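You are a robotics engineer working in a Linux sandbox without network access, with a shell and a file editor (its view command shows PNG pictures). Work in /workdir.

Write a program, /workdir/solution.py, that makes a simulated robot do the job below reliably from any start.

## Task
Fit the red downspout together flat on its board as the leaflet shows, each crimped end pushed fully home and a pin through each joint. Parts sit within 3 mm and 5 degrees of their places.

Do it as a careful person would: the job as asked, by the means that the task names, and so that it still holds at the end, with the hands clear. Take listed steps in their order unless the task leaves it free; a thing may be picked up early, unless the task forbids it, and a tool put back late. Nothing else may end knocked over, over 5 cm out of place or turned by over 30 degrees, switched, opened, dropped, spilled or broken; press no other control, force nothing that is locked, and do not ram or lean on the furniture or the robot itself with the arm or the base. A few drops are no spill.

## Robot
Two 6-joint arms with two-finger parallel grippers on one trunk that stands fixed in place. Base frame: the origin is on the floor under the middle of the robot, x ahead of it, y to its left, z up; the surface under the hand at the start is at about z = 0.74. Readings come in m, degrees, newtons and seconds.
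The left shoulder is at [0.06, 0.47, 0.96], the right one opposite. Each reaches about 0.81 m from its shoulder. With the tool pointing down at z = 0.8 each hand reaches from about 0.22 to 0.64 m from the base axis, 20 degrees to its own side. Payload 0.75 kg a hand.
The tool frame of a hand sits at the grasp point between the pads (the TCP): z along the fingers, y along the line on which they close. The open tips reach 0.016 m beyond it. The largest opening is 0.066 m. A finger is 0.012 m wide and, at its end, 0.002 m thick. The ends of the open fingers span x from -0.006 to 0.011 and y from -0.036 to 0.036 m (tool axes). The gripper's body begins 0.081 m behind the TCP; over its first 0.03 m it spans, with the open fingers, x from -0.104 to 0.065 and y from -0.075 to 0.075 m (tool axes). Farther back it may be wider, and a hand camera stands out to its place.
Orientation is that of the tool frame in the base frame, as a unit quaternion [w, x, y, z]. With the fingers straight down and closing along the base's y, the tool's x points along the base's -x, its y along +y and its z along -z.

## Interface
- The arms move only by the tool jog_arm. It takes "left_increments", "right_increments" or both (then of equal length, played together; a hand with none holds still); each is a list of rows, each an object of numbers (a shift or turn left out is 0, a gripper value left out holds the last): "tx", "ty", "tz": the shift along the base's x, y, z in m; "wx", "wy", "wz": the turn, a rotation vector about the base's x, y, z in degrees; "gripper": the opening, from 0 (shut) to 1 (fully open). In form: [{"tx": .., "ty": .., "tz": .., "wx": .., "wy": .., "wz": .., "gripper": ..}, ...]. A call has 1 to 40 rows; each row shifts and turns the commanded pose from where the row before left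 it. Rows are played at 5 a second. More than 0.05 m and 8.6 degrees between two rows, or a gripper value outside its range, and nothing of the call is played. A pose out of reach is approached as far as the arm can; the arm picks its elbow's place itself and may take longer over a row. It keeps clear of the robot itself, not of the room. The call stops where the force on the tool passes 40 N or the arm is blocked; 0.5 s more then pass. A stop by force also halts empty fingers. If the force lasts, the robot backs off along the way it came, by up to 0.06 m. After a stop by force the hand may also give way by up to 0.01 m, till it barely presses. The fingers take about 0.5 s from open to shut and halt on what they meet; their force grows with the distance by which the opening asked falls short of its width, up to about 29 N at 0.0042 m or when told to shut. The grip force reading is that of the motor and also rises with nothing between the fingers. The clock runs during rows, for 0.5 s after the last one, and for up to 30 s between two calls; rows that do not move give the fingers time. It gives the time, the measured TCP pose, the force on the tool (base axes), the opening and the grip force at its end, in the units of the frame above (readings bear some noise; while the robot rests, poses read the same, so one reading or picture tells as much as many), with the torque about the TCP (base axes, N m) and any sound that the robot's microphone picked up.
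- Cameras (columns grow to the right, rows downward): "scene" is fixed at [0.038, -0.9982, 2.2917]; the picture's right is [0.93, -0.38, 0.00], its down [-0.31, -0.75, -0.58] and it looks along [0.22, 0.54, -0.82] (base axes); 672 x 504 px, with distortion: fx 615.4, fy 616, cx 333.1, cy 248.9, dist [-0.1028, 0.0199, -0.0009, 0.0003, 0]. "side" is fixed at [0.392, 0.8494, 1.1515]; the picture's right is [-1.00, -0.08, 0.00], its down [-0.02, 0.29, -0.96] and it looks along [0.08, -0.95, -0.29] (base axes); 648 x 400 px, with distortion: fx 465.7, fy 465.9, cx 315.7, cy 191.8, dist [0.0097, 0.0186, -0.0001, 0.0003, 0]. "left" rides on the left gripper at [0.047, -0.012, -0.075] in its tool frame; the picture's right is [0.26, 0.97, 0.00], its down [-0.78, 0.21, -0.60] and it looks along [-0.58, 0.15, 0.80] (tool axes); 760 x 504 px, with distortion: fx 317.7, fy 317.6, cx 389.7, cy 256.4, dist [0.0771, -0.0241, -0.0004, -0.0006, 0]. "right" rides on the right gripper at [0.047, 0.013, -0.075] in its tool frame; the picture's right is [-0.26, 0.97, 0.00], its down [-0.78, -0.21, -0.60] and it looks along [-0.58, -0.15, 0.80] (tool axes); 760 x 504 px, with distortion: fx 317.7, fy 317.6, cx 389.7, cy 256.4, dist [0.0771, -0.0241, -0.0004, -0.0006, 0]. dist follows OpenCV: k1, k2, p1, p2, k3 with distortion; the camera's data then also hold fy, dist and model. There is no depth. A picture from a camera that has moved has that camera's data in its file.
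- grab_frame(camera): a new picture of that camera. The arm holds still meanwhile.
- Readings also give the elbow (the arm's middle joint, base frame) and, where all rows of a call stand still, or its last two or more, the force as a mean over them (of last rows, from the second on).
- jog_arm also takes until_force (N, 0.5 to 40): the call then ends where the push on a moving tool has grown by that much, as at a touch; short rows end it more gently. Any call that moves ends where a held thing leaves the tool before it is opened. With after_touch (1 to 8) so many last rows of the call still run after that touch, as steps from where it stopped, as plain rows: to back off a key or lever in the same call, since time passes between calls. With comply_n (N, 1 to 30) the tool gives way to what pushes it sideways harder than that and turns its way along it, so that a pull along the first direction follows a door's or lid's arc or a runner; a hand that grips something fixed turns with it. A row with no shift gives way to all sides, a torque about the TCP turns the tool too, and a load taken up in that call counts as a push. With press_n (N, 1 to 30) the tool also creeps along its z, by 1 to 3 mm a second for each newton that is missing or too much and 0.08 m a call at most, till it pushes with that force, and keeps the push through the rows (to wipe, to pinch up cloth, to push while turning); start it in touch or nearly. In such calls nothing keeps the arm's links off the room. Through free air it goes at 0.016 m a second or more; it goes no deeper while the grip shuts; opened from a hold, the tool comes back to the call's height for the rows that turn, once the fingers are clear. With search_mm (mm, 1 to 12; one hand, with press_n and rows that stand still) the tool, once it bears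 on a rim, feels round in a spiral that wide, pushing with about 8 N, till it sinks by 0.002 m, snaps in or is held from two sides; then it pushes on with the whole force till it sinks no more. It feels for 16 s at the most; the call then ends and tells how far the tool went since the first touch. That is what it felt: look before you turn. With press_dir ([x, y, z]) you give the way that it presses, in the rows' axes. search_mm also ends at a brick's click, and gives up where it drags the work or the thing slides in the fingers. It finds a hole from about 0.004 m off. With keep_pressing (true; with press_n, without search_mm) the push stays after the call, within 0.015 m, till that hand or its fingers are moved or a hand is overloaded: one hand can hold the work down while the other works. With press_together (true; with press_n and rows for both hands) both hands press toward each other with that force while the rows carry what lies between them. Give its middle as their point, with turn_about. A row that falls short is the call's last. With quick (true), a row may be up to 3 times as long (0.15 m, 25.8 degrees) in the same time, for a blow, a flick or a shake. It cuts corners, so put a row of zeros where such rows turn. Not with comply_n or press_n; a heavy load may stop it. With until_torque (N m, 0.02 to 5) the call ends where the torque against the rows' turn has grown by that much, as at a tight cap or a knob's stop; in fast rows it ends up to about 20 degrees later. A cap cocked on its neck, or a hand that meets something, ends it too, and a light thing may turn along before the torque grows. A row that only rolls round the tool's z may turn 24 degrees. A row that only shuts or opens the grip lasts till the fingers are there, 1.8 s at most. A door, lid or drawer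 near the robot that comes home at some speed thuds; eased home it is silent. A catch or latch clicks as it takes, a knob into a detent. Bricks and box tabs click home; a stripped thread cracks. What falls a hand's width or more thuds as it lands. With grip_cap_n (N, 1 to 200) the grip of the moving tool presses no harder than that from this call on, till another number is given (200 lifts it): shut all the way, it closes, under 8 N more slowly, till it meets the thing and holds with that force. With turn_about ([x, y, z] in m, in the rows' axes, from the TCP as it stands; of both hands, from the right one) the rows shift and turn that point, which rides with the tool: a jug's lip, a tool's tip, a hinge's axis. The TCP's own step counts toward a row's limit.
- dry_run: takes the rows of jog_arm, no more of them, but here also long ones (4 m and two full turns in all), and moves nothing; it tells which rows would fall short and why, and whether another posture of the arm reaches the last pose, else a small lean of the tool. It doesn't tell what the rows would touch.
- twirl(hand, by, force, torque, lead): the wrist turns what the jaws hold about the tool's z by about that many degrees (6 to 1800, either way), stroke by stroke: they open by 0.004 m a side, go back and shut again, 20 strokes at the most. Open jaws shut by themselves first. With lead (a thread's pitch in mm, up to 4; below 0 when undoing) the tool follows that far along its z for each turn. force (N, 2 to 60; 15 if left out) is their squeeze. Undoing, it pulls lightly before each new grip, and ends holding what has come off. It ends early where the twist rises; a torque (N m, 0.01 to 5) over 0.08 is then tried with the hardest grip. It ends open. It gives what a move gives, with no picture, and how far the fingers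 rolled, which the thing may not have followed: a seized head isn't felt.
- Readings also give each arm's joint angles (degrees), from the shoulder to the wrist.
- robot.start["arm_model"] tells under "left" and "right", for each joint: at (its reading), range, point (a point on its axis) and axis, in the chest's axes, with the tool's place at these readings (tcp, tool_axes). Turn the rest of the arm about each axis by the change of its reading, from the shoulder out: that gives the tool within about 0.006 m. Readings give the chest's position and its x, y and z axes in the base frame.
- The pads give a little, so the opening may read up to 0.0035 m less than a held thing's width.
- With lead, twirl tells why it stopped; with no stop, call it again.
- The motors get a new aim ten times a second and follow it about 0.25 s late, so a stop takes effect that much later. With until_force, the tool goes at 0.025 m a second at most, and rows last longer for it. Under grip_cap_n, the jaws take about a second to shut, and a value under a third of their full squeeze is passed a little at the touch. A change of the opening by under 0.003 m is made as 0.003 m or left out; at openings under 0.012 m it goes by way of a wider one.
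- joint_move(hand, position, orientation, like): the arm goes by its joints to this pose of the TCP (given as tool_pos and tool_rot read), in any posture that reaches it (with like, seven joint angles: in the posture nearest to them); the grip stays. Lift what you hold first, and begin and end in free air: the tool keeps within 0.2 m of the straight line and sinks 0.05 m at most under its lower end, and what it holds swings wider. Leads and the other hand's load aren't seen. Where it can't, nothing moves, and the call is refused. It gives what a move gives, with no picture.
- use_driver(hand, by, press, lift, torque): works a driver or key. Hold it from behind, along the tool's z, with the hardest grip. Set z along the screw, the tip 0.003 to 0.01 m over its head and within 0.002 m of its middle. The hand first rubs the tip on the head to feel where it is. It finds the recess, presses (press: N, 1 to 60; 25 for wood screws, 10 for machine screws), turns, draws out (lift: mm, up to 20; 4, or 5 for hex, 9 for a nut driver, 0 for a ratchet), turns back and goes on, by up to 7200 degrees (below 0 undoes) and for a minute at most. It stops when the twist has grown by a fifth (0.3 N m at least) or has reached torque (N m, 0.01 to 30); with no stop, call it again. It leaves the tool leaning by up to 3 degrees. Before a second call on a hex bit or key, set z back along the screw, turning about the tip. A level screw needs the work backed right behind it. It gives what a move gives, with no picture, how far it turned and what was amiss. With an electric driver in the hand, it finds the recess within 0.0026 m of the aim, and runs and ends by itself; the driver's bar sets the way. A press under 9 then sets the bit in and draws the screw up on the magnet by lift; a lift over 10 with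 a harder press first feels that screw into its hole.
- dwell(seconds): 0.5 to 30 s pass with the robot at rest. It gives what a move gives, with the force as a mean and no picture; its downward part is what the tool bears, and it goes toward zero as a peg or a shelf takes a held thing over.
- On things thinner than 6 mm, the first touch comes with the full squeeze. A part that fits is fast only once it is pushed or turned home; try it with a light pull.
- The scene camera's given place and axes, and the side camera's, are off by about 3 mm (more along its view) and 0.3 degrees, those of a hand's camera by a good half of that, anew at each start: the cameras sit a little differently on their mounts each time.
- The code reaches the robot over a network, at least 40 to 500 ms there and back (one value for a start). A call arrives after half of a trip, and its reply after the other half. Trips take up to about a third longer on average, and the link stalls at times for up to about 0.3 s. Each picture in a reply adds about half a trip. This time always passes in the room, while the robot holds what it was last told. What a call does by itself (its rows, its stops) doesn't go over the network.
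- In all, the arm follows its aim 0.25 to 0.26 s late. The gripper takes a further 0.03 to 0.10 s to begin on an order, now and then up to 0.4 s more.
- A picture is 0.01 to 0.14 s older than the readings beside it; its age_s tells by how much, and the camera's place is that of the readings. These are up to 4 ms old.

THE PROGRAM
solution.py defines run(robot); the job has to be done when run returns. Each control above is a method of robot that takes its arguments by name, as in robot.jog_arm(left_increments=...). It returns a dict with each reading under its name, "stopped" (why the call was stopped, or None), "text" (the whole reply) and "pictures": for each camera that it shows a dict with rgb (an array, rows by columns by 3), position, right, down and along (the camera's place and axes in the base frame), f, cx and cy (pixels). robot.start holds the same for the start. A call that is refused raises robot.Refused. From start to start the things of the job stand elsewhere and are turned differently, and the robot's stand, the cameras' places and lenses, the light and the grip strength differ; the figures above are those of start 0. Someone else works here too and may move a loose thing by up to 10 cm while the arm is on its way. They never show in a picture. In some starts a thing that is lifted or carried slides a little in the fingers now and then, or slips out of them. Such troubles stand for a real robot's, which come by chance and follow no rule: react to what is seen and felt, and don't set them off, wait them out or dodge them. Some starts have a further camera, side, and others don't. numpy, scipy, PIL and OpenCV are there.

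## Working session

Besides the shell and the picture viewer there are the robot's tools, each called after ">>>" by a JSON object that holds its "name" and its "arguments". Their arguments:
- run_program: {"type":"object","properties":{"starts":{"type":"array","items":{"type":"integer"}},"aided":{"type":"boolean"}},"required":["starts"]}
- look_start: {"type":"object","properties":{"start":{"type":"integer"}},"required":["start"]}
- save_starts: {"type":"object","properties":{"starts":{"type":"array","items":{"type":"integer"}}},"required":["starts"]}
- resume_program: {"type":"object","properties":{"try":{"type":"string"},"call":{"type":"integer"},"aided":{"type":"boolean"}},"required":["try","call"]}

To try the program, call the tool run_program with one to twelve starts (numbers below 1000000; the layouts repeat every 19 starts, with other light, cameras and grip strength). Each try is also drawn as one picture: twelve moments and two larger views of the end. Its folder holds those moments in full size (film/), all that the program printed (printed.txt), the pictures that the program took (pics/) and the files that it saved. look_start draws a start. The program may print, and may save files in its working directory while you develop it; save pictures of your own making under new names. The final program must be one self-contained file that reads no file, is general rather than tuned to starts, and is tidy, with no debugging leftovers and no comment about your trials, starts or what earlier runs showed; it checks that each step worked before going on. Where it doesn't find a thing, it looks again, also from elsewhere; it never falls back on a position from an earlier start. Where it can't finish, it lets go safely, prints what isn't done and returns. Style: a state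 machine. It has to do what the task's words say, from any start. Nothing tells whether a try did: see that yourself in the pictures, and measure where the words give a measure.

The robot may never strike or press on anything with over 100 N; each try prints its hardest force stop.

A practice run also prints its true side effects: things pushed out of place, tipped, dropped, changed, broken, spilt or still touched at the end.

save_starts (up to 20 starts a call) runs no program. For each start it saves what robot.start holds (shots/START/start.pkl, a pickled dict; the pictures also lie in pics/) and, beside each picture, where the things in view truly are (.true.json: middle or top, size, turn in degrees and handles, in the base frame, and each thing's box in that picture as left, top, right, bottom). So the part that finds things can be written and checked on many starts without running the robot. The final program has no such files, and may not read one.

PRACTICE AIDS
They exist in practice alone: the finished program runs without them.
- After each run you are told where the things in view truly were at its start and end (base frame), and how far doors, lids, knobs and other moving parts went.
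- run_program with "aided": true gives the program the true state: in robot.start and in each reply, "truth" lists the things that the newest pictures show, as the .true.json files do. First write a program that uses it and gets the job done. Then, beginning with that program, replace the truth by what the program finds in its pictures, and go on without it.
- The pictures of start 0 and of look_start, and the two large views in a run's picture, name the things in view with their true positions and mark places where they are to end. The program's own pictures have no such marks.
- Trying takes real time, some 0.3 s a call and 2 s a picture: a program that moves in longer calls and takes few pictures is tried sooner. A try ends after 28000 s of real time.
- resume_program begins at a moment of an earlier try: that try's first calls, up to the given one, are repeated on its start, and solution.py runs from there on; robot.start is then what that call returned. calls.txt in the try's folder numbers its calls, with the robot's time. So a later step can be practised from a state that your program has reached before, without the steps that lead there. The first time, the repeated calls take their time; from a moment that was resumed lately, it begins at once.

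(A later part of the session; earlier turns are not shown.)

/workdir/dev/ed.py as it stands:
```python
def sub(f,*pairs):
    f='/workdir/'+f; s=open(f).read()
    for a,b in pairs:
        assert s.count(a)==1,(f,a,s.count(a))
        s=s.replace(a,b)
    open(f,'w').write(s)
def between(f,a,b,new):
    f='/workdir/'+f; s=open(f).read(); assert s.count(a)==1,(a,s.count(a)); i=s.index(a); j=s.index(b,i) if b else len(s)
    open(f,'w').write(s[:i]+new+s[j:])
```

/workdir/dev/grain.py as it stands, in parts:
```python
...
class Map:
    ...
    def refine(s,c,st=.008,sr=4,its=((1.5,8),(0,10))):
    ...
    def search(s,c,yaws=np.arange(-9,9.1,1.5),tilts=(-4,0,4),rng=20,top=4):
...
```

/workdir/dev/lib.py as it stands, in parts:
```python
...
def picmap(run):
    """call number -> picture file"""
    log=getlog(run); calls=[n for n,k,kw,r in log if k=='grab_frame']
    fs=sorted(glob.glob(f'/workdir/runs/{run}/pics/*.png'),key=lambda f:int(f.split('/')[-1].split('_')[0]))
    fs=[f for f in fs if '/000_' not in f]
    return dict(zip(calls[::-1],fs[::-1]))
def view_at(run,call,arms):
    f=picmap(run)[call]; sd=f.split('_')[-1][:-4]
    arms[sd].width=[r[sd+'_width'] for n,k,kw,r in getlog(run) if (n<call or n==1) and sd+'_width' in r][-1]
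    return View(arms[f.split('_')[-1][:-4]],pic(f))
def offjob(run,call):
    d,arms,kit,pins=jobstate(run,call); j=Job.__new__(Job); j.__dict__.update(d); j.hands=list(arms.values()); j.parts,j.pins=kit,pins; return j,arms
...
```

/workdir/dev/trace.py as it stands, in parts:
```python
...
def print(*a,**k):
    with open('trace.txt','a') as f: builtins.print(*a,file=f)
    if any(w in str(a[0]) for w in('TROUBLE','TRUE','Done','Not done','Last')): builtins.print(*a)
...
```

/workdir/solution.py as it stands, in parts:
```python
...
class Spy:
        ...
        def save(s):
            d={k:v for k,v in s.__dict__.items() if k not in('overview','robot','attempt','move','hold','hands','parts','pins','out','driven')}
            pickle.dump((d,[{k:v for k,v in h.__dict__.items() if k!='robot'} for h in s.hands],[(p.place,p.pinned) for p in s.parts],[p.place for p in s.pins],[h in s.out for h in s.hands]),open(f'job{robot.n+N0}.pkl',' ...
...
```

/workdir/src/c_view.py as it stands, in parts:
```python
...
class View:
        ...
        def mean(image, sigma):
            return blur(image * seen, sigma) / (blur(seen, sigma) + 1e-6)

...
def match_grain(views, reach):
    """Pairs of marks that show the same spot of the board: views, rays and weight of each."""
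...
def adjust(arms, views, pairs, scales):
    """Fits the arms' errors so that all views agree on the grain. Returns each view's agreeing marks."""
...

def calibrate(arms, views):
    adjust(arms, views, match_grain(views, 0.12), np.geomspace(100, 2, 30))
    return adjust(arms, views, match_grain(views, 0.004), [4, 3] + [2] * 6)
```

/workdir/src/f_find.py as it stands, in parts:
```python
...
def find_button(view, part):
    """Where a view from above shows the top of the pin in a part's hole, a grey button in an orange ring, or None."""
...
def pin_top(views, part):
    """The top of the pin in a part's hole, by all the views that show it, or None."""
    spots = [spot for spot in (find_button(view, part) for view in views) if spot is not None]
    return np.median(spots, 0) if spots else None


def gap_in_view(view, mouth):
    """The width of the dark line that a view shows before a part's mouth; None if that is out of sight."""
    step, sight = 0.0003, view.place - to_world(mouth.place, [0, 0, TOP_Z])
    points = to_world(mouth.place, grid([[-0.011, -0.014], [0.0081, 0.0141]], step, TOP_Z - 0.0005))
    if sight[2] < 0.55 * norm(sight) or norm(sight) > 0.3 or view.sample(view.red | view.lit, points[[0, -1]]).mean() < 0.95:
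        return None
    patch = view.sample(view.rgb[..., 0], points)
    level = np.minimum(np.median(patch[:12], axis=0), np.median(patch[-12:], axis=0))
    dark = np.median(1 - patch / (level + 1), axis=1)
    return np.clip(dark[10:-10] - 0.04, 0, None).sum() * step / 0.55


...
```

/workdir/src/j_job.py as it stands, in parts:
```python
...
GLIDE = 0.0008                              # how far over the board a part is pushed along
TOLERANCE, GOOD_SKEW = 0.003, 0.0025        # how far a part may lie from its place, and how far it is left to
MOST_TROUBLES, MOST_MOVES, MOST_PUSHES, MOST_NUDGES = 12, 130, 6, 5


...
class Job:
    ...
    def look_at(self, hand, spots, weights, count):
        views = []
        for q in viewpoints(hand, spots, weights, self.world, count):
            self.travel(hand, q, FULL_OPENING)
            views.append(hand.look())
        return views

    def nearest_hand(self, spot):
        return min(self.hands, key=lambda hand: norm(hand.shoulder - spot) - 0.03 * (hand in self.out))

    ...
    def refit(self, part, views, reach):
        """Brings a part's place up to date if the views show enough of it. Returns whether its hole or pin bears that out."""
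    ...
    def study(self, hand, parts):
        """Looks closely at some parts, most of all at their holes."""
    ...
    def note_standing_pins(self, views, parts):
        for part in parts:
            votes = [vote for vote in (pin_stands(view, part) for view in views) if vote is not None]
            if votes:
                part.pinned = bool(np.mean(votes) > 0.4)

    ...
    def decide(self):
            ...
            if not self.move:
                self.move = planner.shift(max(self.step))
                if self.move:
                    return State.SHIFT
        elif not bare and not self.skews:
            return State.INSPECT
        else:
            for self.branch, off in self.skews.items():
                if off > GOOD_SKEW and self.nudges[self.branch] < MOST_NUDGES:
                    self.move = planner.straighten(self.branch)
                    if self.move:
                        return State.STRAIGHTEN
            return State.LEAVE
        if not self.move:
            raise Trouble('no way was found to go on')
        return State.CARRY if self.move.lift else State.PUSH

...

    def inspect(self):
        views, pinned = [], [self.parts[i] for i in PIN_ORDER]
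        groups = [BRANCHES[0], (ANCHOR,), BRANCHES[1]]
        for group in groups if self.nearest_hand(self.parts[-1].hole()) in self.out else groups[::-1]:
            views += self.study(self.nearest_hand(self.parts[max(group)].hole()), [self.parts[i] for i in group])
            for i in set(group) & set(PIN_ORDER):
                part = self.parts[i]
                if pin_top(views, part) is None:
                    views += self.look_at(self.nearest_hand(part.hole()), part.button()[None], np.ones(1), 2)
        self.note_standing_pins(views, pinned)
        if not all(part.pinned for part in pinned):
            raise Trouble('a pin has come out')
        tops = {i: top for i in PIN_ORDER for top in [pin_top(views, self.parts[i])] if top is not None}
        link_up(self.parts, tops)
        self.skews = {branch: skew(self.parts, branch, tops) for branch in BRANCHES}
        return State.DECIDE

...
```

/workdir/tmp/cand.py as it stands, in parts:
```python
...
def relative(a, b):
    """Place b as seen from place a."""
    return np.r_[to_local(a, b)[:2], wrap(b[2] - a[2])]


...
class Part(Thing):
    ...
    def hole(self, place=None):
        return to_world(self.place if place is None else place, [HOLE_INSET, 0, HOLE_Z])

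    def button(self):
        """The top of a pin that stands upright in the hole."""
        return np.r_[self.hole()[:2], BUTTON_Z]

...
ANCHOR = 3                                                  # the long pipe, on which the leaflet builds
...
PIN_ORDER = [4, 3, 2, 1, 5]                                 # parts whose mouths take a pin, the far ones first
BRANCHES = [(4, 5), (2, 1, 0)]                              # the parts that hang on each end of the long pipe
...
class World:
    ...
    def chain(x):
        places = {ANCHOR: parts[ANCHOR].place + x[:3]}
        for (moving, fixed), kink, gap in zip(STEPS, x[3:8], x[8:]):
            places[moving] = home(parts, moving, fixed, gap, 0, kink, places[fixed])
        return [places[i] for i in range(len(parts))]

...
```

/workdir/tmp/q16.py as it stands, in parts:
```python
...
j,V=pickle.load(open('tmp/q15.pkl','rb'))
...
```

```bash
cd /workdir && python - <<'E'
import glob,re,numpy as np
np.set_printoptions(precision=2,suppress=True,linewidth=170)
def parse(l):
    g=lambda k:np.array(re.search(k+r' ?\[(.*?)\]',l).group(1).split(),float)
    return np.concatenate([g(k) for k in ('A','S','B','C','M','kinks')])
per=[];E=[];T=[]
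for f in sorted(glob.glob('runs/04[4578]_*/trace.txt')):
    L=open(f).read().split('\n'); d=[]
    for a,b in zip(L,L[1:]):
        if a.strip().startswith('skew') and b.strip().startswith('true') and max(eval(b.split('tilts')[1]),default=0)<3:
            e,t=parse(a),parse(b); d.append(e-t); E.append(e); T.append(t)
    if d: per.append(np.mean(d,0)); print(f.split('/')[1],len(d),'dB',per[-1][6:9],'dM',per[-1][12:15],'dk',per[-1][15:],'sd within',np.std(d,0)[[6,7,12,13]])
per=np.array(per); D=np.array(E)-np.array(T)
for n,s in zip(['A','S','B','C','M','k'],[slice(0,3),slice(3,6),slice(6,9),slice(9,12),slice(12,15),slice(15,20)]): print(n,'mean',per.mean(0)[s],'sd',D.std(0)[s],'true mean',np.mean(T,0)[s])
E
grep -n "def in_sight" -A16 src/*.py | cut -d- -f3-; grep -n "pin_top" src/*.py dev/trace.py
```

```text
044_start130 3 dB [ 0.07 -1.2   0.3 ] dM [0.43 0.2  0.73] dk [-0.13 -0.07 -0.07 -0.13  0.83] sd within [0.74 1.44 0.99 0.59]
045_start154 2 dB [-0.85 -0.7   0.1 ] dM [ 0.95  0.3  -0.1 ] dk [-0.25  0.2  -0.2   0.25 -0.4 ] sd within [0.45 0.3  0.05 0.2 ]
045_start157 2 dB [ 0.4  -0.6   0.55] dM [-0.25  0.9  -0.45] dk [ 0.55 -0.4  -0.8  -0.05 -0.5 ] sd within [0.2  0.2  0.05 0.2 ]
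045_start159 1 dB [-0.1 -1.7  0.7] dM [ 0.6 -0.6  0.1] dk [-0.1 -0.2 -0.4  0.4 -0.2] sd within [0. 0. 0. 0.]
045_start160 4 dB [ 0.07 -0.15 -0.07] dM [-0.25  0.28 -0.25] dk [-0.12  0.38 -0.2  -0.08 -0.15] sd within [1.08 1.52 0.65 0.62]
045_start161 3 dB [-0.63 -0.1   0.27] dM [ 0.13 -0.03 -0.2 ] dk [-0.47  0.83 -0.63  0.   -0.23] sd within [0.34 0.33 0.68 0.17]
045_start162 1 dB [1.2 0.5 0.2] dM [-0.3  0.1  0. ] dk [ 0.5 -0.1 -0.6  0.   0. ] sd within [0. 0. 0. 0.]
045_start163 3 dB [-0.97 -1.3   0.77] dM [ 1.23 -1.13  0.27] dk [-0.27  0.07 -0.5   0.7  -0.43] sd within [0.21 0.22 0.21 0.26]
045_start166 3 dB [ 0.03 -0.33  0.17] dM [ 0.07  0.17 -0.5 ] dk [ 0.    0.1  -0.3  -0.03 -0.47] sd within [0.79 0.48 0.29 0.54]
045_start170 3 dB [ 0.33 -0.17 -0.03] dM [-0.03  0.1  -0.13] dk [-0.1   0.6  -0.43  0.1  -0.2 ] sd within [0.31 0.62 0.74 0.5 ]
047_start201 3 dB [ 0.23 -1.    0.57] dM [ 0.5   0.   -0.27] dk [-0.07  0.1  -0.63  0.1  -0.37] sd within [0.29 0.45 0.29 0.24]
047_start203 6 dB [-0.3  -0.57  0.3 ] dM [-0.02  0.03  0.05] dk [-0.12  0.02 -0.18 -0.07  0.15] sd within [0.7  0.82 0.98 0.43]
047_start205 1 dB [-1.1 -1.5  0.6] dM [ 1.2  0.1 -0.3] dk [-0.4  0.5 -0.6  0.4 -0.8] sd within [0. 0. 0. 0.]
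047_start210 3 dB [-0.13 -0.93  0.37] dM [ 0.07  0.6  -0.1 ] dk [-0.17 -0.3   0.1  -0.37  0.17] sd within [0.52 0.45 0.66 0.37]
047_start211 3 dB [0.37 0.3  0.1 ] dM [-0.97  0.63 -0.07] dk [ 0.17  0.17 -0.47 -0.9   0.73] sd within [0.82 0.91 1.23 0.17]
047_start212 3 dB [-0.43 -0.9   0.23] dM [ 0.03 -0.17 -0.2 ] dk [-0.17 -0.07  0.    0.4  -0.57] sd within [1.06 1.08 0.62 0.88]
047_start213 4 dB [1.42 0.1  0.08] dM [-0.38  0.75 -0.5 ] dk [ 0.57 -0.1  -0.52 -0.2  -0.32] sd within [0.86 0.73 0.63 0.57]
047_start214 1 dB [ 1.  -0.9  0.4] dM [ 0.2  0.9 -0.9] dk [ 0.6 -1.1  0.1  0.2 -1. ] sd within [0. 0. 0. 0.]
047_start215 2 dB [-1.   -0.2   0.35] dM [-0.25  0.5  -0.05] dk [-0.05 -0.4   0.1  -0.2   0.1 ] sd within [0.8  0.6  0.25 0.4 ]
047_start216 1 dB [ 0.5  0.4 -0.2] dM [-0.6  0.8 -0.3] dk [ 0.   0.1  0.1 -0.4  0.1] sd within [0. 0. 0. 0.]
048_start215 4 dB [-1.35 -0.08  0.47] dM [-0.25  1.02 -0.42] dk [-0.7   1.27 -1.07  0.05 -0.42] sd within [0.8  0.69 0.67 0.93]
A mean [ 0.02 -0.15  0.03] sd [0.41 0.4  0.48] true mean [-0.49  0.38  0.56]
S mean [-0.03 -0.21 -0.03] sd [0.84 0.56 0.47] true mean [-1.23 -0.18  0.41]
B mean [-0.06 -0.52  0.3 ] sd [0.98 0.94 0.37] true mean [-2.09 -0.64  0.53]
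C mean [0.04 0.07 0.01] sd [0.6  0.41 0.45] true mean [-0.73 -0.09 -0.59]
M mean [ 0.1   0.26 -0.17] sd [0.83 0.7  0.41] true mean [-1.62  0.67 -0.38]
k mean [-0.03  0.08 -0.34  0.01 -0.19] sd [0.48 0.58 0.49 0.45 0.53] true mean [-0.56  0.15 -0.11 -0.59  0.22]
src/i_route.py:38:def in_sight(hand, poses, spots):
    """How well the hand's camera shows each of some spots past the open fingers, in each of some poses."""
    sights = spots - (poses[0] + apply(poses[1], hand.mount[0]))[:, None]
    c = sights @ poses[1] @ hand.mount[1]
    x, y = np.abs(c[..., 0]) / np.maximum(c[..., 2], 1e-3), c[..., 1] / np.maximum(c[..., 2], 1e-3)
    free = (y > -0.7) & ((y < -0.35) & (x < 0.9) | (y < -0.02) & (x < 0.25))
    far = norm(sights)
    return free * np.minimum(1, 0.19 / far)**2 * (sights[..., 2] / far)**2


def viewpoints(hand, spots, weights, world, count):
    """Joint angles for up to count pictures, from different sides, that together show some spots best."""
    middle = weights @ spots / weights.sum()
    aims = [middle] + [(middle + spots[k]) / 2 for k in ((spots - middle)[:, :2] @ along(np.arange(0, 360, 90))[:, :2].T).argmax(0)]
    yaw, lean, roll, far, aim = combinations(heading(middle - hand.shoulder) + np.array([-35, 0, 35]), [-18, 0, 18, 35, 50],
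                                             range(-150, 180, 30), [0.17, 0.22, 0.28], range(len(aims)))
    r = attitude(yaw, lean, roll)
src/f_find.py:304:def pin_top(views, part):
src/j_job.py:525:                if pin_top(views, part) is None:
src/j_job.py:530:        tops = {i: top for i in PIN_ORDER for top in [pin_top(views, self.parts[i])] if top is not None}
```

```bash
cd /workdir && python - <<'E'
import sys; sys.path.insert(0,'dev')
from ed import sub,between
sub('src/c_view.py',
("""def calibrate(arms, views):
    adjust(arms, views, match_grain(views, 0.12), np.geomspace(100, 2, 30))
    return adjust(arms, views, match_grain(views, 0.004), [4, 3] + [2] * 6)
""","""def refine(arms, views):
    \"\"\"The fine stage of a calibration, for views that nearly agree.\"\"\"
    return adjust(arms, views, match_grain(views, 0.004), [4, 3] + [2] * 6)


def calibrate(arms, views):
    adjust(arms, views, match_grain(views, 0.12), np.geomspace(100, 2, 30))
    return refine(arms, views)
"""))
between('src/f_find.py','def pin_top(views, part):','def gap_in_view','''def pin_sightings(views, part):
    """The top of the pin in a part's hole, as each view has it that shows it."""
    return [spot for spot in (find_button(view, part) for view in views) if spot is not None]


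''')
between('src/j_job.py','    def inspect(self):','        self.note_standing_pins(views, pinned)','''    def inspect(self):
        """Looks at all parts and pins from close by, makes these views agree on the board's grain, and measures the chain."""
        views, close_ups, pinned = [], {}, [self.parts[i] for i in PIN_ORDER]
        groups = [BRANCHES[0], (ANCHOR,), BRANCHES[1]]
        for group in groups if self.nearest_hand(self.parts[-1].hole()) in self.out else groups[::-1]:
            parts = [self.parts[i] for i in group]
            some = self.study(self.nearest_hand(self.parts[max(group)].hole()), parts)
            close_ups.update(dict.fromkeys(parts, some))
            views += some
            for part in parts:
                if part in pinned and len(pin_sightings(views, part)) < 3:
                    views += self.look_at(self.nearest_hand(part.hole()), part.button()[None], np.ones(1), 2)
        refine(self.hands, self.overview + views)
        for part, some in close_ups.items():
            self.refit(part, some, 0.004)
''')
sub('src/j_job.py',
("""        tops = {i: top for i in PIN_ORDER for top in [pin_top(views, self.parts[i])] if top is not None}
""","""        tops = {i: np.median(spots, 0) for i in PIN_ORDER for spots in [pin_sightings(views, self.parts[i])] if spots}
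"""),
("""TOLERANCE, GOOD_SKEW = 0.003, 0.0025        # how far a part may lie from its place, and how far it is left to
MOST_TROUBLES, MOST_MOVES, MOST_PUSHES, MOST_NUDGES = 12, 130, 6, 5
""","""TOLERANCE = 0.003                           # how far a part may lie from its place
GOOD_SKEWS = np.linspace(0.0018, TOLERANCE, 7)      # how far off a branch is left to lie after no nudge, one, two, ...
MOST_TROUBLES, MOST_MOVES, MOST_PUSHES = 12, 130, 6
"""),
("""                if off > GOOD_SKEW and self.nudges[self.branch] < MOST_NUDGES:
""","""                nudges = self.nudges[self.branch]
                if nudges < len(GOOD_SKEWS) and off > GOOD_SKEWS[nudges]:
"""))
E
cat src/[a-y]_*.py > tmp/cand.py; diff tmp/solution_050.py tmp/cand.py
cat > tmp/smoke.py <<'E'
exec(open('/workdir/dev/lib.py').read())
run='052_start226'; j,arms=offjob(run,48); calls=sorted(picmap(run)); V=[view_at(run,c,arms) for c in calls]
print(calls); j.overview=[v for c,v in zip(calls,V) if c<=48]; new=[v for c,v in zip(calls,V) if c>48]
for a in j.hands: a.shoulder
j.out=[j.hands[1]]; sets=iter([new[6:],new[2:6],new[:2]])
j.study=lambda hand,parts:list(next(sets)); j.look_at=lambda *a:[]; j.note_standing_pins=lambda v,P:[setattr(p,'pinned',True) for p in P]
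old=[p.place for p in j.parts]; _l=link_up
def link_up(parts,tops): print(tops,[ (relative(o,p.place)*[1e3,1e3,1]).round(1) for o,p in zip(old,parts)]); _l(parts,tops)
t=time.process_time(); print(j.inspect(),j.skews,time.process_time()-t)
E
python tmp/smoke.py
```

```text
334c334
<             view.place, view.axes = p + x[own:own + 3], to_matrix(x[own + 3:own + 6]) @ r
---
>             view.place, view.axes, view.edge = p + x[own:own + 3], to_matrix(x[own + 3:own + 6]) @ r, None
351a352,356
> def refine(arms, views):
>     """The fine stage of a calibration, for views that nearly agree."""
>     return adjust(arms, views, match_grain(views, 0.004), [4, 3] + [2] * 6)
> 
> 
354c359
<     return adjust(arms, views, match_grain(views, 0.004), [4, 3] + [2] * 6)
---
>     return refine(arms, views)
939,942c944,946
< def pin_top(views, part):
<     """The top of the pin in a part's hole, by all the views that show it, or None."""
<     spots = [spot for spot in (find_button(view, part) for view in views) if spot is not None]
<     return np.median(spots, 0) if spots else None
---
> def pin_sightings(views, part):
>     """The top of the pin in a part's hole, as each view has it that shows it."""
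>     return [spot for spot in (find_button(view, part) for view in views) if spot is not None]
1603,1604c1607,1609
< TOLERANCE, GOOD_SKEW = 0.003, 0.0025        # how far a part may lie from its place, and how far it is left to
< MOST_TROUBLES, MOST_MOVES, MOST_PUSHES, MOST_NUDGES = 12, 130, 6, 5
---
> TOLERANCE = 0.003                           # how far a part may lie from its place
> GOOD_SKEWS = np.linspace(0.0018, TOLERANCE, 7)      # how far off a branch is left to lie after no nudge, one, two, ...
> MOST_TROUBLES, MOST_MOVES, MOST_PUSHES = 12, 130, 6
1635a1641
>         self.overview = []                      # the views by which the arms were calibrated
1959c1965
<                 self.board = find_board(views) if min(tied) >= 6 else None
---
>                 self.board, self.overview = find_board(views) if min(tied) >= 6 else None, list(views)
2006c2012,2013
<                 if off > GOOD_SKEW and self.nudges[self.branch] < MOST_NUDGES:
---
>                 nudges = self.nudges[self.branch]
>                 if nudges < len(GOOD_SKEWS) and off > GOOD_SKEWS[nudges]:
2106c2113,2114
<         views, pinned = [], [self.parts[i] for i in PIN_ORDER]
---
>         """Looks at all parts and pins from close by, makes these views agree on the board's grain, and measures the chain."""
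>         views, close_ups, pinned = [], {}, [self.parts[i] for i in PIN_ORDER]
2109,2112c2117,2122
<             views += self.study(self.nearest_hand(self.parts[max(group)].hole()), [self.parts[i] for i in group])
<             for i in set(group) & set(PIN_ORDER):
<                 part = self.parts[i]
<                 if pin_top(views, part) is None:
---
>             parts = [self.parts[i] for i in group]
>             some = self.study(self.nearest_hand(self.parts[max(group)].hole()), parts)
>             close_ups.update(dict.fromkeys(parts, some))
>             views += some
>             for part in parts:
>                 if part in pinned and len(pin_sightings(views, part)) < 3:
2113a2124,2126
>         refine(self.hands, self.overview + views)
>         for part, some in close_ups.items():
>             self.refit(part, some, 0.004)
2117c2130
<         tops = {i: top for i in PIN_ORDER for top in [pin_top(views, self.parts[i])] if top is not None}
---
>         tops = {i: np.median(spots, 0) for i in PIN_ORDER for spots in [pin_sightings(views, self.parts[i])] if spots}
[4, 6, 8, 10, 12, 14, 16, 18, 20, 22, 24, 27, 29, 31, 33, 35, 37, 39, 41, 43, 45, 47, 50, 52, 54, 56, 60, 62, 64, 66, 68, 70]
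{} [array([0., 0., 0.]), array([0., 0., 0.]), array([-0.1,  0.2,  0.1]), array([ 0.1, -0.1,  0. ]), array([ 0. , -0.1,  0.2]), array([ 0.3, -0.2, -0.1])]
State.DECIDE {(4, 5): np.float64(0.1226486532780874), (2, 1, 0): np.float64(0.16050107592545168)} 18.477584252
```

```bash
cd /workdir && cp tmp/cand.py solution.py && cp solution.py tmp/solution_053.py && rm -rf tmp/src_053 && cp -r src tmp/src_053 && python -c "
import runpy; m=runpy.run_path('solution.py'); print(m['GOOD_SKEWS'])" && grep -n "MOST_NUDGES\|GOOD_SKEW\b\|pin_top(" solution.py; md5sum solution.py
```

```text
[0.0018 0.002  0.0022 0.0024 0.0026 0.0028 0.003 ]
a3efb6953da4c209495e290fd93daf47  solution.py
```

>>> {"name": "run_program", "arguments": {"starts": [227,228,229,230,231,232,233,234,235,236], "aided": false}}

```text
start 227: the program ran to its end; ended at 1782 s after 722 calls; force stops 0; side effects: none; picture: runs/053_start227/film.png
truly, at the start (base frame, m): red elbow middle [0.339, 0.246, 0.792], turned 115.0 degrees; short red pipe middle [0.456, -0.103, 0.792], turned 96.0 degrees; red elbow middle [0.534, 0.243, 0.792], turned -15.0 degrees; long red pipe middle [0.585, -0.139, 0.792], turned -90.0 degrees; red elbow middle [0.549, -0.46, 0.792], turned -90.0 degrees; medium red pipe middle [0.377, -0.385, 0.792], turned 154.0 degrees; sheet pin middle [0.444, 0.025, 0.758], turned 43.0 degrees; sheet pin middle [0.426, -0.217, 0.758], turned -134.0 degrees; sheet pin middle [0.524, -0.198, 0.758], turned 87.0 degrees; sheet pin middle [0.421, -0.014, 0.758], turned 176.0 degrees; sheet pin middle [0.529, -0.024, 0.758], turned -148.0 degrees; downspout kit board middle [0.45, -0.1, 0.755], turned -90.0 degrees
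truly, at the end (base frame, m): red elbow middle [0.413, 0.093, 0.792], turned -91.0 degrees; short red pipe middle [0.492, 0.045, 0.792], turned -15.0 degrees; red elbow middle [0.565, -0.013, 0.792], turned -16.0 degrees; long red pipe middle [0.588, -0.152, 0.792], turned -91.0 degrees; red elbow middle [0.55, -0.287, 0.792], turned -91.0 degrees; medium red pipe middle [0.451, -0.337, 0.792], turned -166.0 degrees; sheet pin middle [0.526, 0.035, 0.838], turned 109.0 degrees; sheet pin middle [0.59, -0.068, 0.838], turned 55.0 degrees; sheet pin middle [0.459, 0.054, 0.838], turned 109.0 degrees; sheet pin middle [0.504, -0.325, 0.838], turned 51.0 degrees; sheet pin middle [0.587, -0.237, 0.838], turned -170.0 degrees
Trouble on the way: the pin does not go through the joint at the short pipe.
Done: all five joints are pushed home and pinned; the parts lie within 1.6 mm of their places.

start 228: the program ran to its end; ended at 1833 s after 727 calls; force stops 0; side effects: none; picture: runs/053_start228/film.png
truly, at the start (base frame, m): red elbow middle [0.363, 0.259, 0.792], turned -176.0 degrees; short red pipe middle [0.508, -0.043, 0.792], turned -88.0 degrees; red elbow middle [0.584, 0.293, 0.792], turned -15.0 degrees; long red pipe middle [0.635, -0.089, 0.792], turned -90.0 degrees; red elbow middle [0.599, -0.41, 0.792], turned -90.0 degrees; medium red pipe middle [0.382, -0.459, 0.792], turned -14.0 degrees; sheet pin middle [0.55, 0.173, 0.758], turned 60.0 degrees; sheet pin middle [0.582, -0.093, 0.758], turned -135.0 degrees; sheet pin middle [0.566, -0.21, 0.758], turned 57.0 degrees; sheet pin middle [0.583, -0.004, 0.758], turned -89.0 degrees; sheet pin middle [0.47, 0.039, 0.758], turned 66.0 degrees; downspout kit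 board middle [0.5, -0.05, 0.755], turned -90.0 degrees
truly, at the end (base frame, m): red elbow middle [0.462, 0.151, 0.792], turned -89.0 degrees; short red pipe middle [0.541, 0.104, 0.792], turned -15.0 degrees; red elbow middle [0.616, 0.048, 0.792], turned -14.0 degrees; long red pipe middle [0.642, -0.09, 0.792], turned -90.0 degrees; red elbow middle [0.607, -0.226, 0.792], turned -90.0 degrees; medium red pipe middle [0.509, -0.279, 0.792], turned -164.0 degrees; sheet pin middle [0.642, -0.006, 0.838], turned -9.0 degrees; sheet pin middle [0.561, -0.265, 0.838], turned 41.0 degrees; sheet pin middle [0.643, -0.176, 0.838], turned 126.0 degrees; sheet pin middle [0.508, 0.112, 0.838], turned 37.0 degrees; sheet pin middle [0.576, 0.095, 0.838], turned 94.0 degrees
Done: all five joints are pushed home and pinned; the parts lie within 1.4 mm of their places.

start 229: the program ran to its end; ended at 1852 s after 836 calls; force stops 0; side effects: none; picture: runs/053_start229/film.png
truly, at the start (base frame, m): red elbow middle [0.342, 0.366, 0.792], turned -89.0 degrees; short red pipe middle [0.384, -0.143, 0.792], turned 57.0 degrees; red elbow middle [0.53, 0.351, 0.792], turned -14.0 degrees; long red pipe middle [0.586, -0.03, 0.792], turned -89.0 degrees; red elbow middle [0.554, -0.352, 0.792], turned -89.0 degrees; medium red pipe middle [0.359, -0.297, 0.792], turned -151.0 degrees; sheet pin middle [0.445, 0.167, 0.758], turned -156.0 degrees; sheet pin middle [0.356, 0.026, 0.758], turned -103.0 degrees; sheet pin middle [0.399, 0.191, 0.758], turned 139.0 degrees; sheet pin middle [0.342, 0.088, 0.758], turned -138.0 degrees; sheet pin middle [0.509, 0.001, 0.758], turned -135.0 degrees; downspout adapter middle [0.54, -0.835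, 0.761], turned -90.0 degrees; folded crew t-shirt middle [0.649, -0.614, 0.769], turned -89.0 degrees; folded crew t-shirt middle [0.666, -0.609, 0.749], turned -91.0 degrees; leaf basket middle [0.535, -0.925, 0.776], turned 90.0 degrees; downspout kit board middle [0.451, 0.007, 0.755], turned -89.0 degrees
truly, at the end (base frame, m): red elbow middle [0.418, 0.211, 0.792], turned -90.0 degrees; short red pipe middle [0.496, 0.164, 0.792], turned -15.0 degrees; red elbow middle [0.57, 0.107, 0.792], turned -15.0 degrees; long red pipe middle [0.595, -0.032, 0.792], turned -90.0 degrees; red elbow middle [0.557, -0.168, 0.792], turned -91.0 degrees; medium red pipe middle [0.458, -0.219, 0.792], turned -166.0 degrees; sheet pin middle [0.531, 0.155, 0.838], turned 60.0 degrees; sheet pin middle [0.594, -0.118, 0.838], turned 162.0 degrees; sheet pin middle [0.595, 0.053, 0.838], turned 34.0 degrees; sheet pin middle [0.511, -0.205, 0.838], turned -177.0 degrees; sheet pin middle [0.464, 0.172, 0.838], turned 90.0 degrees
Trouble on the way: a part is not where it was.
Done: all five joints are pushed home and pinned; the parts lie within 1.8 mm of their places.

start 230: the program ran to its end; ended at 1605 s after 660 calls; force stops 0; side effects: none; picture: runs/053_start230/film.png
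truly, at the start (base frame, m): red elbow middle [0.396, 0.441, 0.792], turned 169.0 degrees; short red pipe middle [0.512, -0.007, 0.792], turned 83.0 degrees; red elbow middle [0.583, 0.444, 0.792], turned -15.0 degrees; long red pipe middle [0.635, 0.061, 0.792], turned -90.0 degrees; red elbow middle [0.599, -0.26, 0.792], turned -90.0 degrees; medium red pipe middle [0.412, -0.19, 0.792], turned -61.0 degrees; sheet pin middle [0.549, 0.27, 0.758], turned -166.0 degrees; sheet pin middle [0.46, 0.122, 0.758], turned 168.0 degrees; sheet pin middle [0.408, 0.264, 0.758], turned -172.0 degrees; sheet pin middle [0.454, 0.288, 0.758], turned -133.0 degrees; sheet pin middle [0.556, 0.134, 0.758], turned 63.0 degrees; downspout kit board middle [0.5, 0.1, 0.755], turned -90.0 degrees
truly, at the end (base frame, m): red elbow middle [0.471, 0.306, 0.792], turned -92.0 degrees; short red pipe middle [0.547, 0.255, 0.792], turned -17.0 degrees; red elbow middle [0.62, 0.196, 0.792], turned -17.0 degrees; long red pipe middle [0.641, 0.057, 0.792], turned -92.0 degrees; red elbow middle [0.601, -0.078, 0.792], turned -92.0 degrees; medium red pipe middle [0.5, -0.126, 0.792], turned -168.0 degrees; sheet pin middle [0.582, 0.245, 0.838], turned 136.0 degrees; sheet pin middle [0.515, 0.265, 0.838], turned 127.0 degrees; sheet pin middle [0.638, -0.028, 0.838], turned 104.0 degrees; sheet pin middle [0.644, 0.142, 0.838], turned 109.0 degrees; sheet pin middle [0.553, -0.114, 0.838], turned 167.0 degrees
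Done: all five joints are pushed home and pinned; the parts lie within 1.0 mm of their places.

start 231: the program ran to its end; ended at 1863 s after 791 calls; force stops 0; side effects: none; picture: runs/053_start231/film.png
truly, at the start (base frame, m): red elbow middle [0.403, 0.317, 0.792], turned -91.0 degrees; short red pipe middle [0.465, 0.141, 0.792], turned 160.0 degrees; red elbow middle [0.59, 0.299, 0.792], turned -16.0 degrees; long red pipe middle [0.637, -0.084, 0.792], turned -91.0 degrees; red elbow middle [0.597, -0.405, 0.792], turned -91.0 degrees; medium red pipe middle [0.387, -0.31, 0.792], turned -172.0 degrees; sheet pin middle [0.385, 0.141, 0.758], turned -107.0 degrees; sheet pin middle [0.576, -0.113, 0.758], turned -127.0 degrees; sheet pin middle [0.541, -0.14, 0.758], turned 139.0 degrees; sheet pin middle [0.478, 0.046, 0.758], turned -128.0 degrees; sheet pin middle [0.474, -0.18, 0.758], turned -57.0 degrees; downspout kit board middle [0.503, -0.044, 0.755], turned -91.0 degrees
truly, at the end (base frame, m): red elbow middle [0.46, 0.161, 0.792], turned -90.0 degrees; short red pipe middle [0.54, 0.114, 0.792], turned -15.0 degrees; red elbow middle [0.615, 0.057, 0.792], turned -15.0 degrees; long red pipe middle [0.641, -0.081, 0.792], turned -90.0 degrees; red elbow middle [0.605, -0.218, 0.792], turned -90.0 degrees; medium red pipe middle [0.507, -0.27, 0.792], turned -165.0 degrees; sheet pin middle [0.641, -0.168, 0.838], turned 79.0 degrees; sheet pin middle [0.507, 0.123, 0.838], turned 44.0 degrees; sheet pin middle [0.559, -0.256, 0.838], turned 63.0 degrees; sheet pin middle [0.641, 0.003, 0.838], turned 70.0 degrees; sheet pin middle [0.575, 0.105, 0.838], turned 60.0 degrees
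Trouble on the way: the second elbow is not where it was.
Done: all five joints are pushed home and pinned; the parts lie within 1.9 mm of their places.

start 232: the program ran to its end; ended at 1342 s after 591 calls; force stops 0; side effects: none; picture: runs/053_start232/film.png
truly, at the start (base frame, m): red elbow middle [0.319, 0.348, 0.792], turned -147.0 degrees; short red pipe middle [0.522, 0.139, 0.792], turned -46.0 degrees; red elbow middle [0.533, 0.344, 0.792], turned -15.0 degrees; long red pipe middle [0.585, -0.039, 0.792], turned -90.0 degrees; red elbow middle [0.549, -0.36, 0.792], turned -90.0 degrees; medium red pipe middle [0.375, -0.262, 0.792], turned -69.0 degrees; sheet pin middle [0.441, -0.159, 0.758], turned 129.0 degrees; sheet pin middle [0.422, 0.006, 0.758], turned -167.0 degrees; sheet pin middle [0.523, -0.095, 0.758], turned -52.0 degrees; sheet pin middle [0.44, 0.06, 0.758], turned -65.0 degrees; sheet pin middle [0.349, -0.152, 0.758], turned -39.0 degrees; downspout kit board middle [0.45, 0.0, 0.755], turned -90.0 degrees
truly, at the end (base frame, m): red elbow middle [0.412, 0.202, 0.792], turned -91.0 degrees; short red pipe middle [0.49, 0.153, 0.792], turned -15.0 degrees; red elbow middle [0.564, 0.096, 0.792], turned -15.0 degrees; long red pipe middle [0.588, -0.043, 0.792], turned -91.0 degrees; red elbow middle [0.55, -0.178, 0.792], turned -91.0 degrees; medium red pipe middle [0.452, -0.23, 0.792], turned -166.0 degrees; sheet pin middle [0.589, 0.042, 0.838], turned 92.0 degrees; sheet pin middle [0.504, -0.216, 0.838], turned -178.0 degrees; sheet pin middle [0.586, -0.129, 0.838], turned 52.0 degrees; sheet pin middle [0.525, 0.143, 0.838], turned -31.0 degrees; sheet pin middle [0.457,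 0.162, 0.838], turned 140.0 degrees
Trouble on the way: a part is not where it was.
Done: all five joints are pushed home and pinned; the parts lie within 1.1 mm of their places.

start 233: the program ran to its end; ended at 1464 s after 652 calls; force stops 0; side effects: none; picture: runs/053_start233/film.png
truly, at the start (base frame, m): red elbow middle [0.384, 0.283, 0.792], turned 143.0 degrees; short red pipe middle [0.492, -0.141, 0.792], turned -108.0 degrees; red elbow middle [0.584, 0.293, 0.792], turned -15.0 degrees; long red pipe middle [0.635, -0.089, 0.792], turned -90.0 degrees; red elbow middle [0.599, -0.41, 0.792], turned -90.0 degrees; medium red pipe middle [0.454, -0.368, 0.792], turned -61.0 degrees; sheet pin middle [0.497, 0.138, 0.758], turned -32.0 degrees; sheet pin middle [0.458, 0.122, 0.758], turned 96.0 degrees; sheet pin middle [0.573, -0.005, 0.758], turned 11.0 degrees; sheet pin middle [0.498, 0.043, 0.758], turned -113.0 degrees; sheet pin middle [0.397, 0.08, 0.758], turned -178.0 degrees; downspout kit board middle [0.5, -0.05, 0.755], turned -90.0 degrees
truly, at the end (base frame, m): red elbow middle [0.465, 0.151, 0.792], turned -90.0 degrees; short red pipe middle [0.543, 0.103, 0.792], turned -15.0 degrees; red elbow middle [0.617, 0.046, 0.792], turned -15.0 degrees; long red pipe middle [0.642, -0.092, 0.792], turned -90.0 degrees; red elbow middle [0.606, -0.228, 0.792], turned -90.0 degrees; medium red pipe middle [0.507, -0.281, 0.792], turned -165.0 degrees; sheet pin middle [0.579, 0.094, 0.838], turned 53.0 degrees; sheet pin middle [0.643, -0.008, 0.838], turned 126.0 degrees; sheet pin middle [0.559, -0.267, 0.838], turned 52.0 degrees; sheet pin middle [0.642, -0.178, 0.838], turned 122.0 degrees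; sheet pin middle [0.511, 0.112, 0.838], turned 22.0 degrees
Done: all five joints are pushed home and pinned; the parts lie within 1.4 mm of their places.

start 234: the program ran to its end; ended at 2051 s after 773 calls; force stops 0; side effects: none; picture: runs/053_start234/film.png
truly, at the start (base frame, m): red elbow middle [0.389, 0.452, 0.792], turned -165.0 degrees; short red pipe middle [0.45, 0.02, 0.792], turned -168.0 degrees; red elbow middle [0.581, 0.454, 0.792], turned -15.0 degrees; long red pipe middle [0.632, 0.072, 0.792], turned -90.0 degrees; red elbow middle [0.596, -0.249, 0.792], turned -90.0 degrees; medium red pipe middle [0.394, -0.237, 0.792], turned -23.0 degrees; sheet pin middle [0.408, 0.199, 0.758], turned -104.0 degrees; sheet pin middle [0.568, 0.003, 0.759], turned 136.0 degrees; sheet pin middle [0.572, -0.027, 0.758], turned 44.0 degrees; sheet pin middle [0.431, 0.263, 0.758], turned -109.0 degrees; sheet pin middle [0.491, 0.129, 0.758], turned 152.0 degrees; downspout kit board middle [0.497, 0.111, 0.755], turned -90.0 degrees
truly, at the end (base frame, m): red elbow middle [0.475, 0.314, 0.792], turned -93.0 degrees; short red pipe middle [0.552, 0.264, 0.792], turned -17.0 degrees; red elbow middle [0.623, 0.204, 0.792], turned -17.0 degrees; long red pipe middle [0.642, 0.065, 0.792], turned -92.0 degrees; red elbow middle [0.6, -0.07, 0.792], turned -93.0 degrees; medium red pipe middle [0.5, -0.117, 0.792], turned -168.0 degrees; sheet pin middle [0.645, 0.15, 0.838], turned 54.0 degrees; sheet pin middle [0.519, 0.274, 0.838], turned -178.0 degrees; sheet pin middle [0.553, -0.105, 0.838], turned 106.0 degrees; sheet pin middle [0.638, -0.021, 0.838], turned 69.0 degrees; sheet pin middle [0.585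, 0.253, 0.838], turned 105.0 degrees
Trouble on the way: the fingers met something on their way round the short pipe.
Trouble on the way: the top elbow is not where it was.
Done: all five joints are pushed home and pinned; the parts lie within 1.4 mm of their places.

start 235: the program ran to its end; ended at 1636 s after 655 calls; force stops 0; side effects: none; picture: runs/053_start235/film.png
truly, at the start (base frame, m): red elbow middle [0.335, 0.325, 0.792], turned -145.0 degrees; short red pipe middle [0.423, 0.068, 0.792], turned -36.0 degrees; red elbow middle [0.533, 0.344, 0.792], turned -15.0 degrees; long red pipe middle [0.585, -0.039, 0.792], turned -90.0 degrees; red elbow middle [0.549, -0.36, 0.792], turned -90.0 degrees; medium red pipe middle [0.382, -0.315, 0.792], turned 96.0 degrees; sheet pin middle [0.535, 0.123, 0.758], turned -48.0 degrees; sheet pin middle [0.412, -0.049, 0.758], turned 12.0 degrees; sheet pin middle [0.571, -0.162, 0.758], turned 81.0 degrees; sheet pin middle [0.373, -0.061, 0.758], turned 140.0 degrees; sheet pin middle [0.38, -0.019, 0.758], turned -171.0 degrees; downspout kit board middle [0.45, 0.0, 0.755], turned -90.0 degrees
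truly, at the end (base frame, m): red elbow middle [0.416, 0.205, 0.792], turned -91.0 degrees; short red pipe middle [0.494, 0.155, 0.792], turned -17.0 degrees; red elbow middle [0.568, 0.096, 0.792], turned -16.0 degrees; long red pipe middle [0.59, -0.042, 0.792], turned -91.0 degrees; red elbow middle [0.551, -0.178, 0.792], turned -91.0 degrees; medium red pipe middle [0.452, -0.228, 0.792], turned -166.0 degrees; sheet pin middle [0.462, 0.165, 0.838], turned 147.0 degrees; sheet pin middle [0.505, -0.215, 0.838], turned 92.0 degrees; sheet pin middle [0.588, -0.128, 0.838], turned 93.0 degrees; sheet pin middle [0.529, 0.145, 0.838], turned 5.0 degrees; sheet pin middle [0.592, 0.042, 0.838], turned 55.0 degrees
Done: all five joints are pushed home and pinned; the parts lie within 1.4 mm of their places.

start 236: the program ran to its end; ended at 2375 s after 970 calls; force stops 0; side effects: none; picture: runs/053_start236/film.png
truly, at the start (base frame, m): red elbow middle [0.407, 0.292, 0.792], turned -19.0 degrees; short red pipe middle [0.461, -0.189, 0.792], turned 103.0 degrees; red elbow middle [0.584, 0.293, 0.792], turned -15.0 degrees; long red pipe middle [0.635, -0.089, 0.792], turned -90.0 degrees; red elbow middle [0.599, -0.41, 0.792], turned -90.0 degrees; medium red pipe middle [0.358, -0.433, 0.792], turned 122.0 degrees; sheet pin middle [0.568, -0.009, 0.758], turned -173.0 degrees; sheet pin middle [0.56, -0.1, 0.758], turned 101.0 degrees; sheet pin middle [0.385, -0.055, 0.758], turned -6.0 degrees; sheet pin middle [0.534, 0.121, 0.758], turned -165.0 degrees; sheet pin middle [0.421, -0.044, 0.758], turned 113.0 degrees; downspout kit board middle [0.5, -0.05, 0.755], turned -90.0 degrees; downspout adapter middle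 [0.59, -0.885, 0.761], turned -90.0 degrees
truly, at the end (base frame, m): red elbow middle [0.46, 0.165, 0.792], turned -88.0 degrees; short red pipe middle [0.541, 0.122, 0.792], turned -13.0 degrees; red elbow middle [0.617, 0.068, 0.792], turned -13.0 degrees; long red pipe middle [0.647, -0.07, 0.792], turned -88.0 degrees; red elbow middle [0.617, -0.207, 0.792], turned -88.0 degrees; medium red pipe middle [0.52, -0.263, 0.792], turned -163.0 degrees; sheet pin middle [0.508, 0.129, 0.838], turned 109.0 degrees; sheet pin middle [0.572, -0.246, 0.838], turned 171.0 degrees; sheet pin middle [0.651, -0.155, 0.838], turned 125.0 degrees; sheet pin middle [0.644, 0.015, 0.838], turned 127.0 degrees; sheet pin middle [0.576, 0.114, 0.838], turned 17.0 degrees
Trouble on the way: the second elbow is not where it was.
Trouble on the way: the hole in the long pipe is not where it should be.
Trouble on the way: the pin does not go through the joint at the short pipe.
Done: all five joints are pushed home and pinned; the parts lie within 1.6 mm of their places.
```

```bash
cd /workdir && md5sum solution.py tmp/solution_053.py runs/053_start236/solution.py && cat > tmp/ends/053.txt <<'E'
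227 .413 .093 -91 .492 .045 -15 .565 -.013 -16 .588 -.152 -91 .55 -.287 -91 .451 -.337 -166 | .526 .035 .59 -.068 .459 .054 .504 -.325 .587 -.237
228 .462 .151 -89 .541 .104 -15 .616 .048 -14 .642 -.09 -90 .607 -.226 -90 .509 -.279 -164 | .642 -.006 .561 -.265 .643 -.176 .508 .112 .576 .095
229 .418 .211 -90 .496 .164 -15 .57 .107 -15 .595 -.032 -90 .557 -.168 -91 .458 -.219 -166 | .531 .155 .594 -.118 .595 .053 .511 -.205 .464 .172
230 .471 .306 -92 .547 .255 -17 .62 .196 -17 .641 .057 -92 .601 -.078 -92 .5 -.126 -168 | .582 .245 .515 .265 .638 -.028 .644 .142 .553 -.114
231 .46 .161 -90 .54 .114 -15 .615 .057 -15 .641 -.081 -90 .605 -.218 -90 .507 -.27 -165 | .641 -.168 .507 .123 .559 -.256 .641 .003 .575 .105
232 .412 .202 -91 .49 .153 -15 .564 .096 -15 .588 -.043 -91 .55 -.178 -91 .452 -.23 -166 | .589 .042 .504 -.216 .586 -.129 .525 .143 .457 .162
233 .465 .151 -90 .543 .103 -15 .617 .046 -15 .642 -.092 -90 .606 -.228 -90 .507 -.281 -165 | .579 .094 .643 -.008 .559 -.267 .642 -.178 .511 .112
234 .475 .314 -93 .552 .264 -17 .623 .204 -17 .642 .065 -92 .6 -.07 -93 .5 -.117 -168 | .645 .15 .519 .274 .553 -.105 .638 -.021 .585 .253
235 .416 .205 -91 .494 .155 -17 .568 .096 -16 .59 -.042 -91 .551 -.178 -91 .452 -.228 -166 | .462 .165 .505 -.215 .588 -.128 .529 .145 .592 .042
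236 .46 .165 -88 .541 .122 -13 .617 .068 -13 .647 -.07 -88 .617 -.207 -88 .52 -.263 -163 | .508 .129 .572 -.246 .651 -.155 .644 .015 .576 .114
E
python dev/ends.py tmp/ends/053.txt
python - <<'E'
from PIL import Image,ImageDraw
import glob
W=Image.new('RGB',(1600,1200))
for k,f in enumerate(sorted(glob.glob('/workdir/runs/053_start*/film.png'))):
    im=Image.open(f).convert('RGB').crop((53,600,586,1000)).resize((400,300)); ImageDraw.Draw(im).text((5,5),f.split('/')[-2],fill=(255,255,0)); W.paste(im,(k%4*400,k//4*300))
W.crop((0,0,1600,900)).save('/workdir/tmp/a.png')
E
```

```text
a3efb6953da4c209495e290fd93daf47  solution.py
a3efb6953da4c209495e290fd93daf47  tmp/solution_053.py
a3efb6953da4c209495e290fd93daf47  runs/053_start236/solution.py
227 best fit: max 0.9 mm 0.9 deg | to neighbour max 1.2 | to long pipe (rounded yaw) max 1.6 1 deg | gaps 0.7 -0.2 1.3 -0.8 0.3 | pins off hole max 1.2 (5)
      chain fit, to long pipe [1.5 0.6 0.6 0.  0.4 0.7]
228 best fit: max 0.5 mm 0.6 deg | to neighbour max 0.9 | to long pipe (rounded yaw) max 2.5 1 deg | gaps 0.6 -0.1 0.2 -0.4 0.5 | pins off hole max 0.9 (5)
      chain fit, to long pipe [2.  1.6 0.5 0.  0.1 0.6]
229 best fit: max 1.2 mm 0.5 deg | to neighbour max 2.2 | to long pipe (rounded yaw) max 3.8 1 deg | gaps 1.1 -0.2 -0.3 0.2 0.5 | pins off hole max 1.2 (5)
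      chain fit, to long pipe [0.1 0.3 0.5 0.  1.2 2.5]
230 best fit: max 1.0 mm 1.1 deg | to neighbour max 1.7 | to long pipe (rounded yaw) max 1.6 1 deg | gaps 0.3 0.7 -0.3 -0.1 1.4 | pins off hole max 1.1 (5)
      chain fit, to long pipe [0.9 0.9 0.4 0.  0.1 1.3]
231 best fit: max 1.5 mm 0.3 deg | to neighbour max 1.6 | to long pipe (rounded yaw) max 3.4 0 deg | gaps 0.1 0.8 1.6 0.6 0.3 | pins off hole max 0.7 (5)
      chain fit, to long pipe [2.4 1.4 0.7 0.  0.6 0.9]
232 best fit: max 0.8 mm 0.6 deg | to neighbour max 2.1 | to long pipe (rounded yaw) max 2.6 1 deg | gaps 1.2 -0.2 0.6 -0.8 -0.2 | pins off hole max 1.1 (5)
      chain fit, to long pipe [2.1 1.8 0.6 0.  0.3 0.8]
233 best fit: max 1.1 mm 0.2 deg | to neighbour max 1.6 | to long pipe (rounded yaw) max 1.6 0 deg | gaps 0.1 -0.2 -0.1 -0.4 1.5 | pins off hole max 1.5 (5)
      chain fit, to long pipe [0.8 0.4 0.2 0.  0.2 1.3]
234 best fit: max 0.6 mm 0.6 deg | to neighbour max 1.5 | to long pipe (rounded yaw) max 2.7 1 deg | gaps 0.4 -1.0 0.8 0.6 -0.3 | pins off hole max 1.1 (5)
      chain fit, to long pipe [1.  1.  0.5 0.  0.8 1.6]
235 best fit: max 1.7 mm 0.8 deg | to neighbour max 1.4 | to long pipe (rounded yaw) max 2.2 1 deg | gaps -0.3 1.0 0.9 0.3 0.3 | pins off hole max 0.8 (5)
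      chain fit, to long pipe [1.9 0.9 0.2 0.  0.3 0.5]
236 best fit: max 0.7 mm 0.1 deg | to neighbour max 1.6 | to long pipe (rounded yaw) max 1.2 0 deg | gaps 1.1 -0.2 0.7 -0.5 1.3 | pins off hole max 1.3 (5)
      chain fit, to long pipe [0.4 0.3 0.4 0.  0.2 0.8]
```

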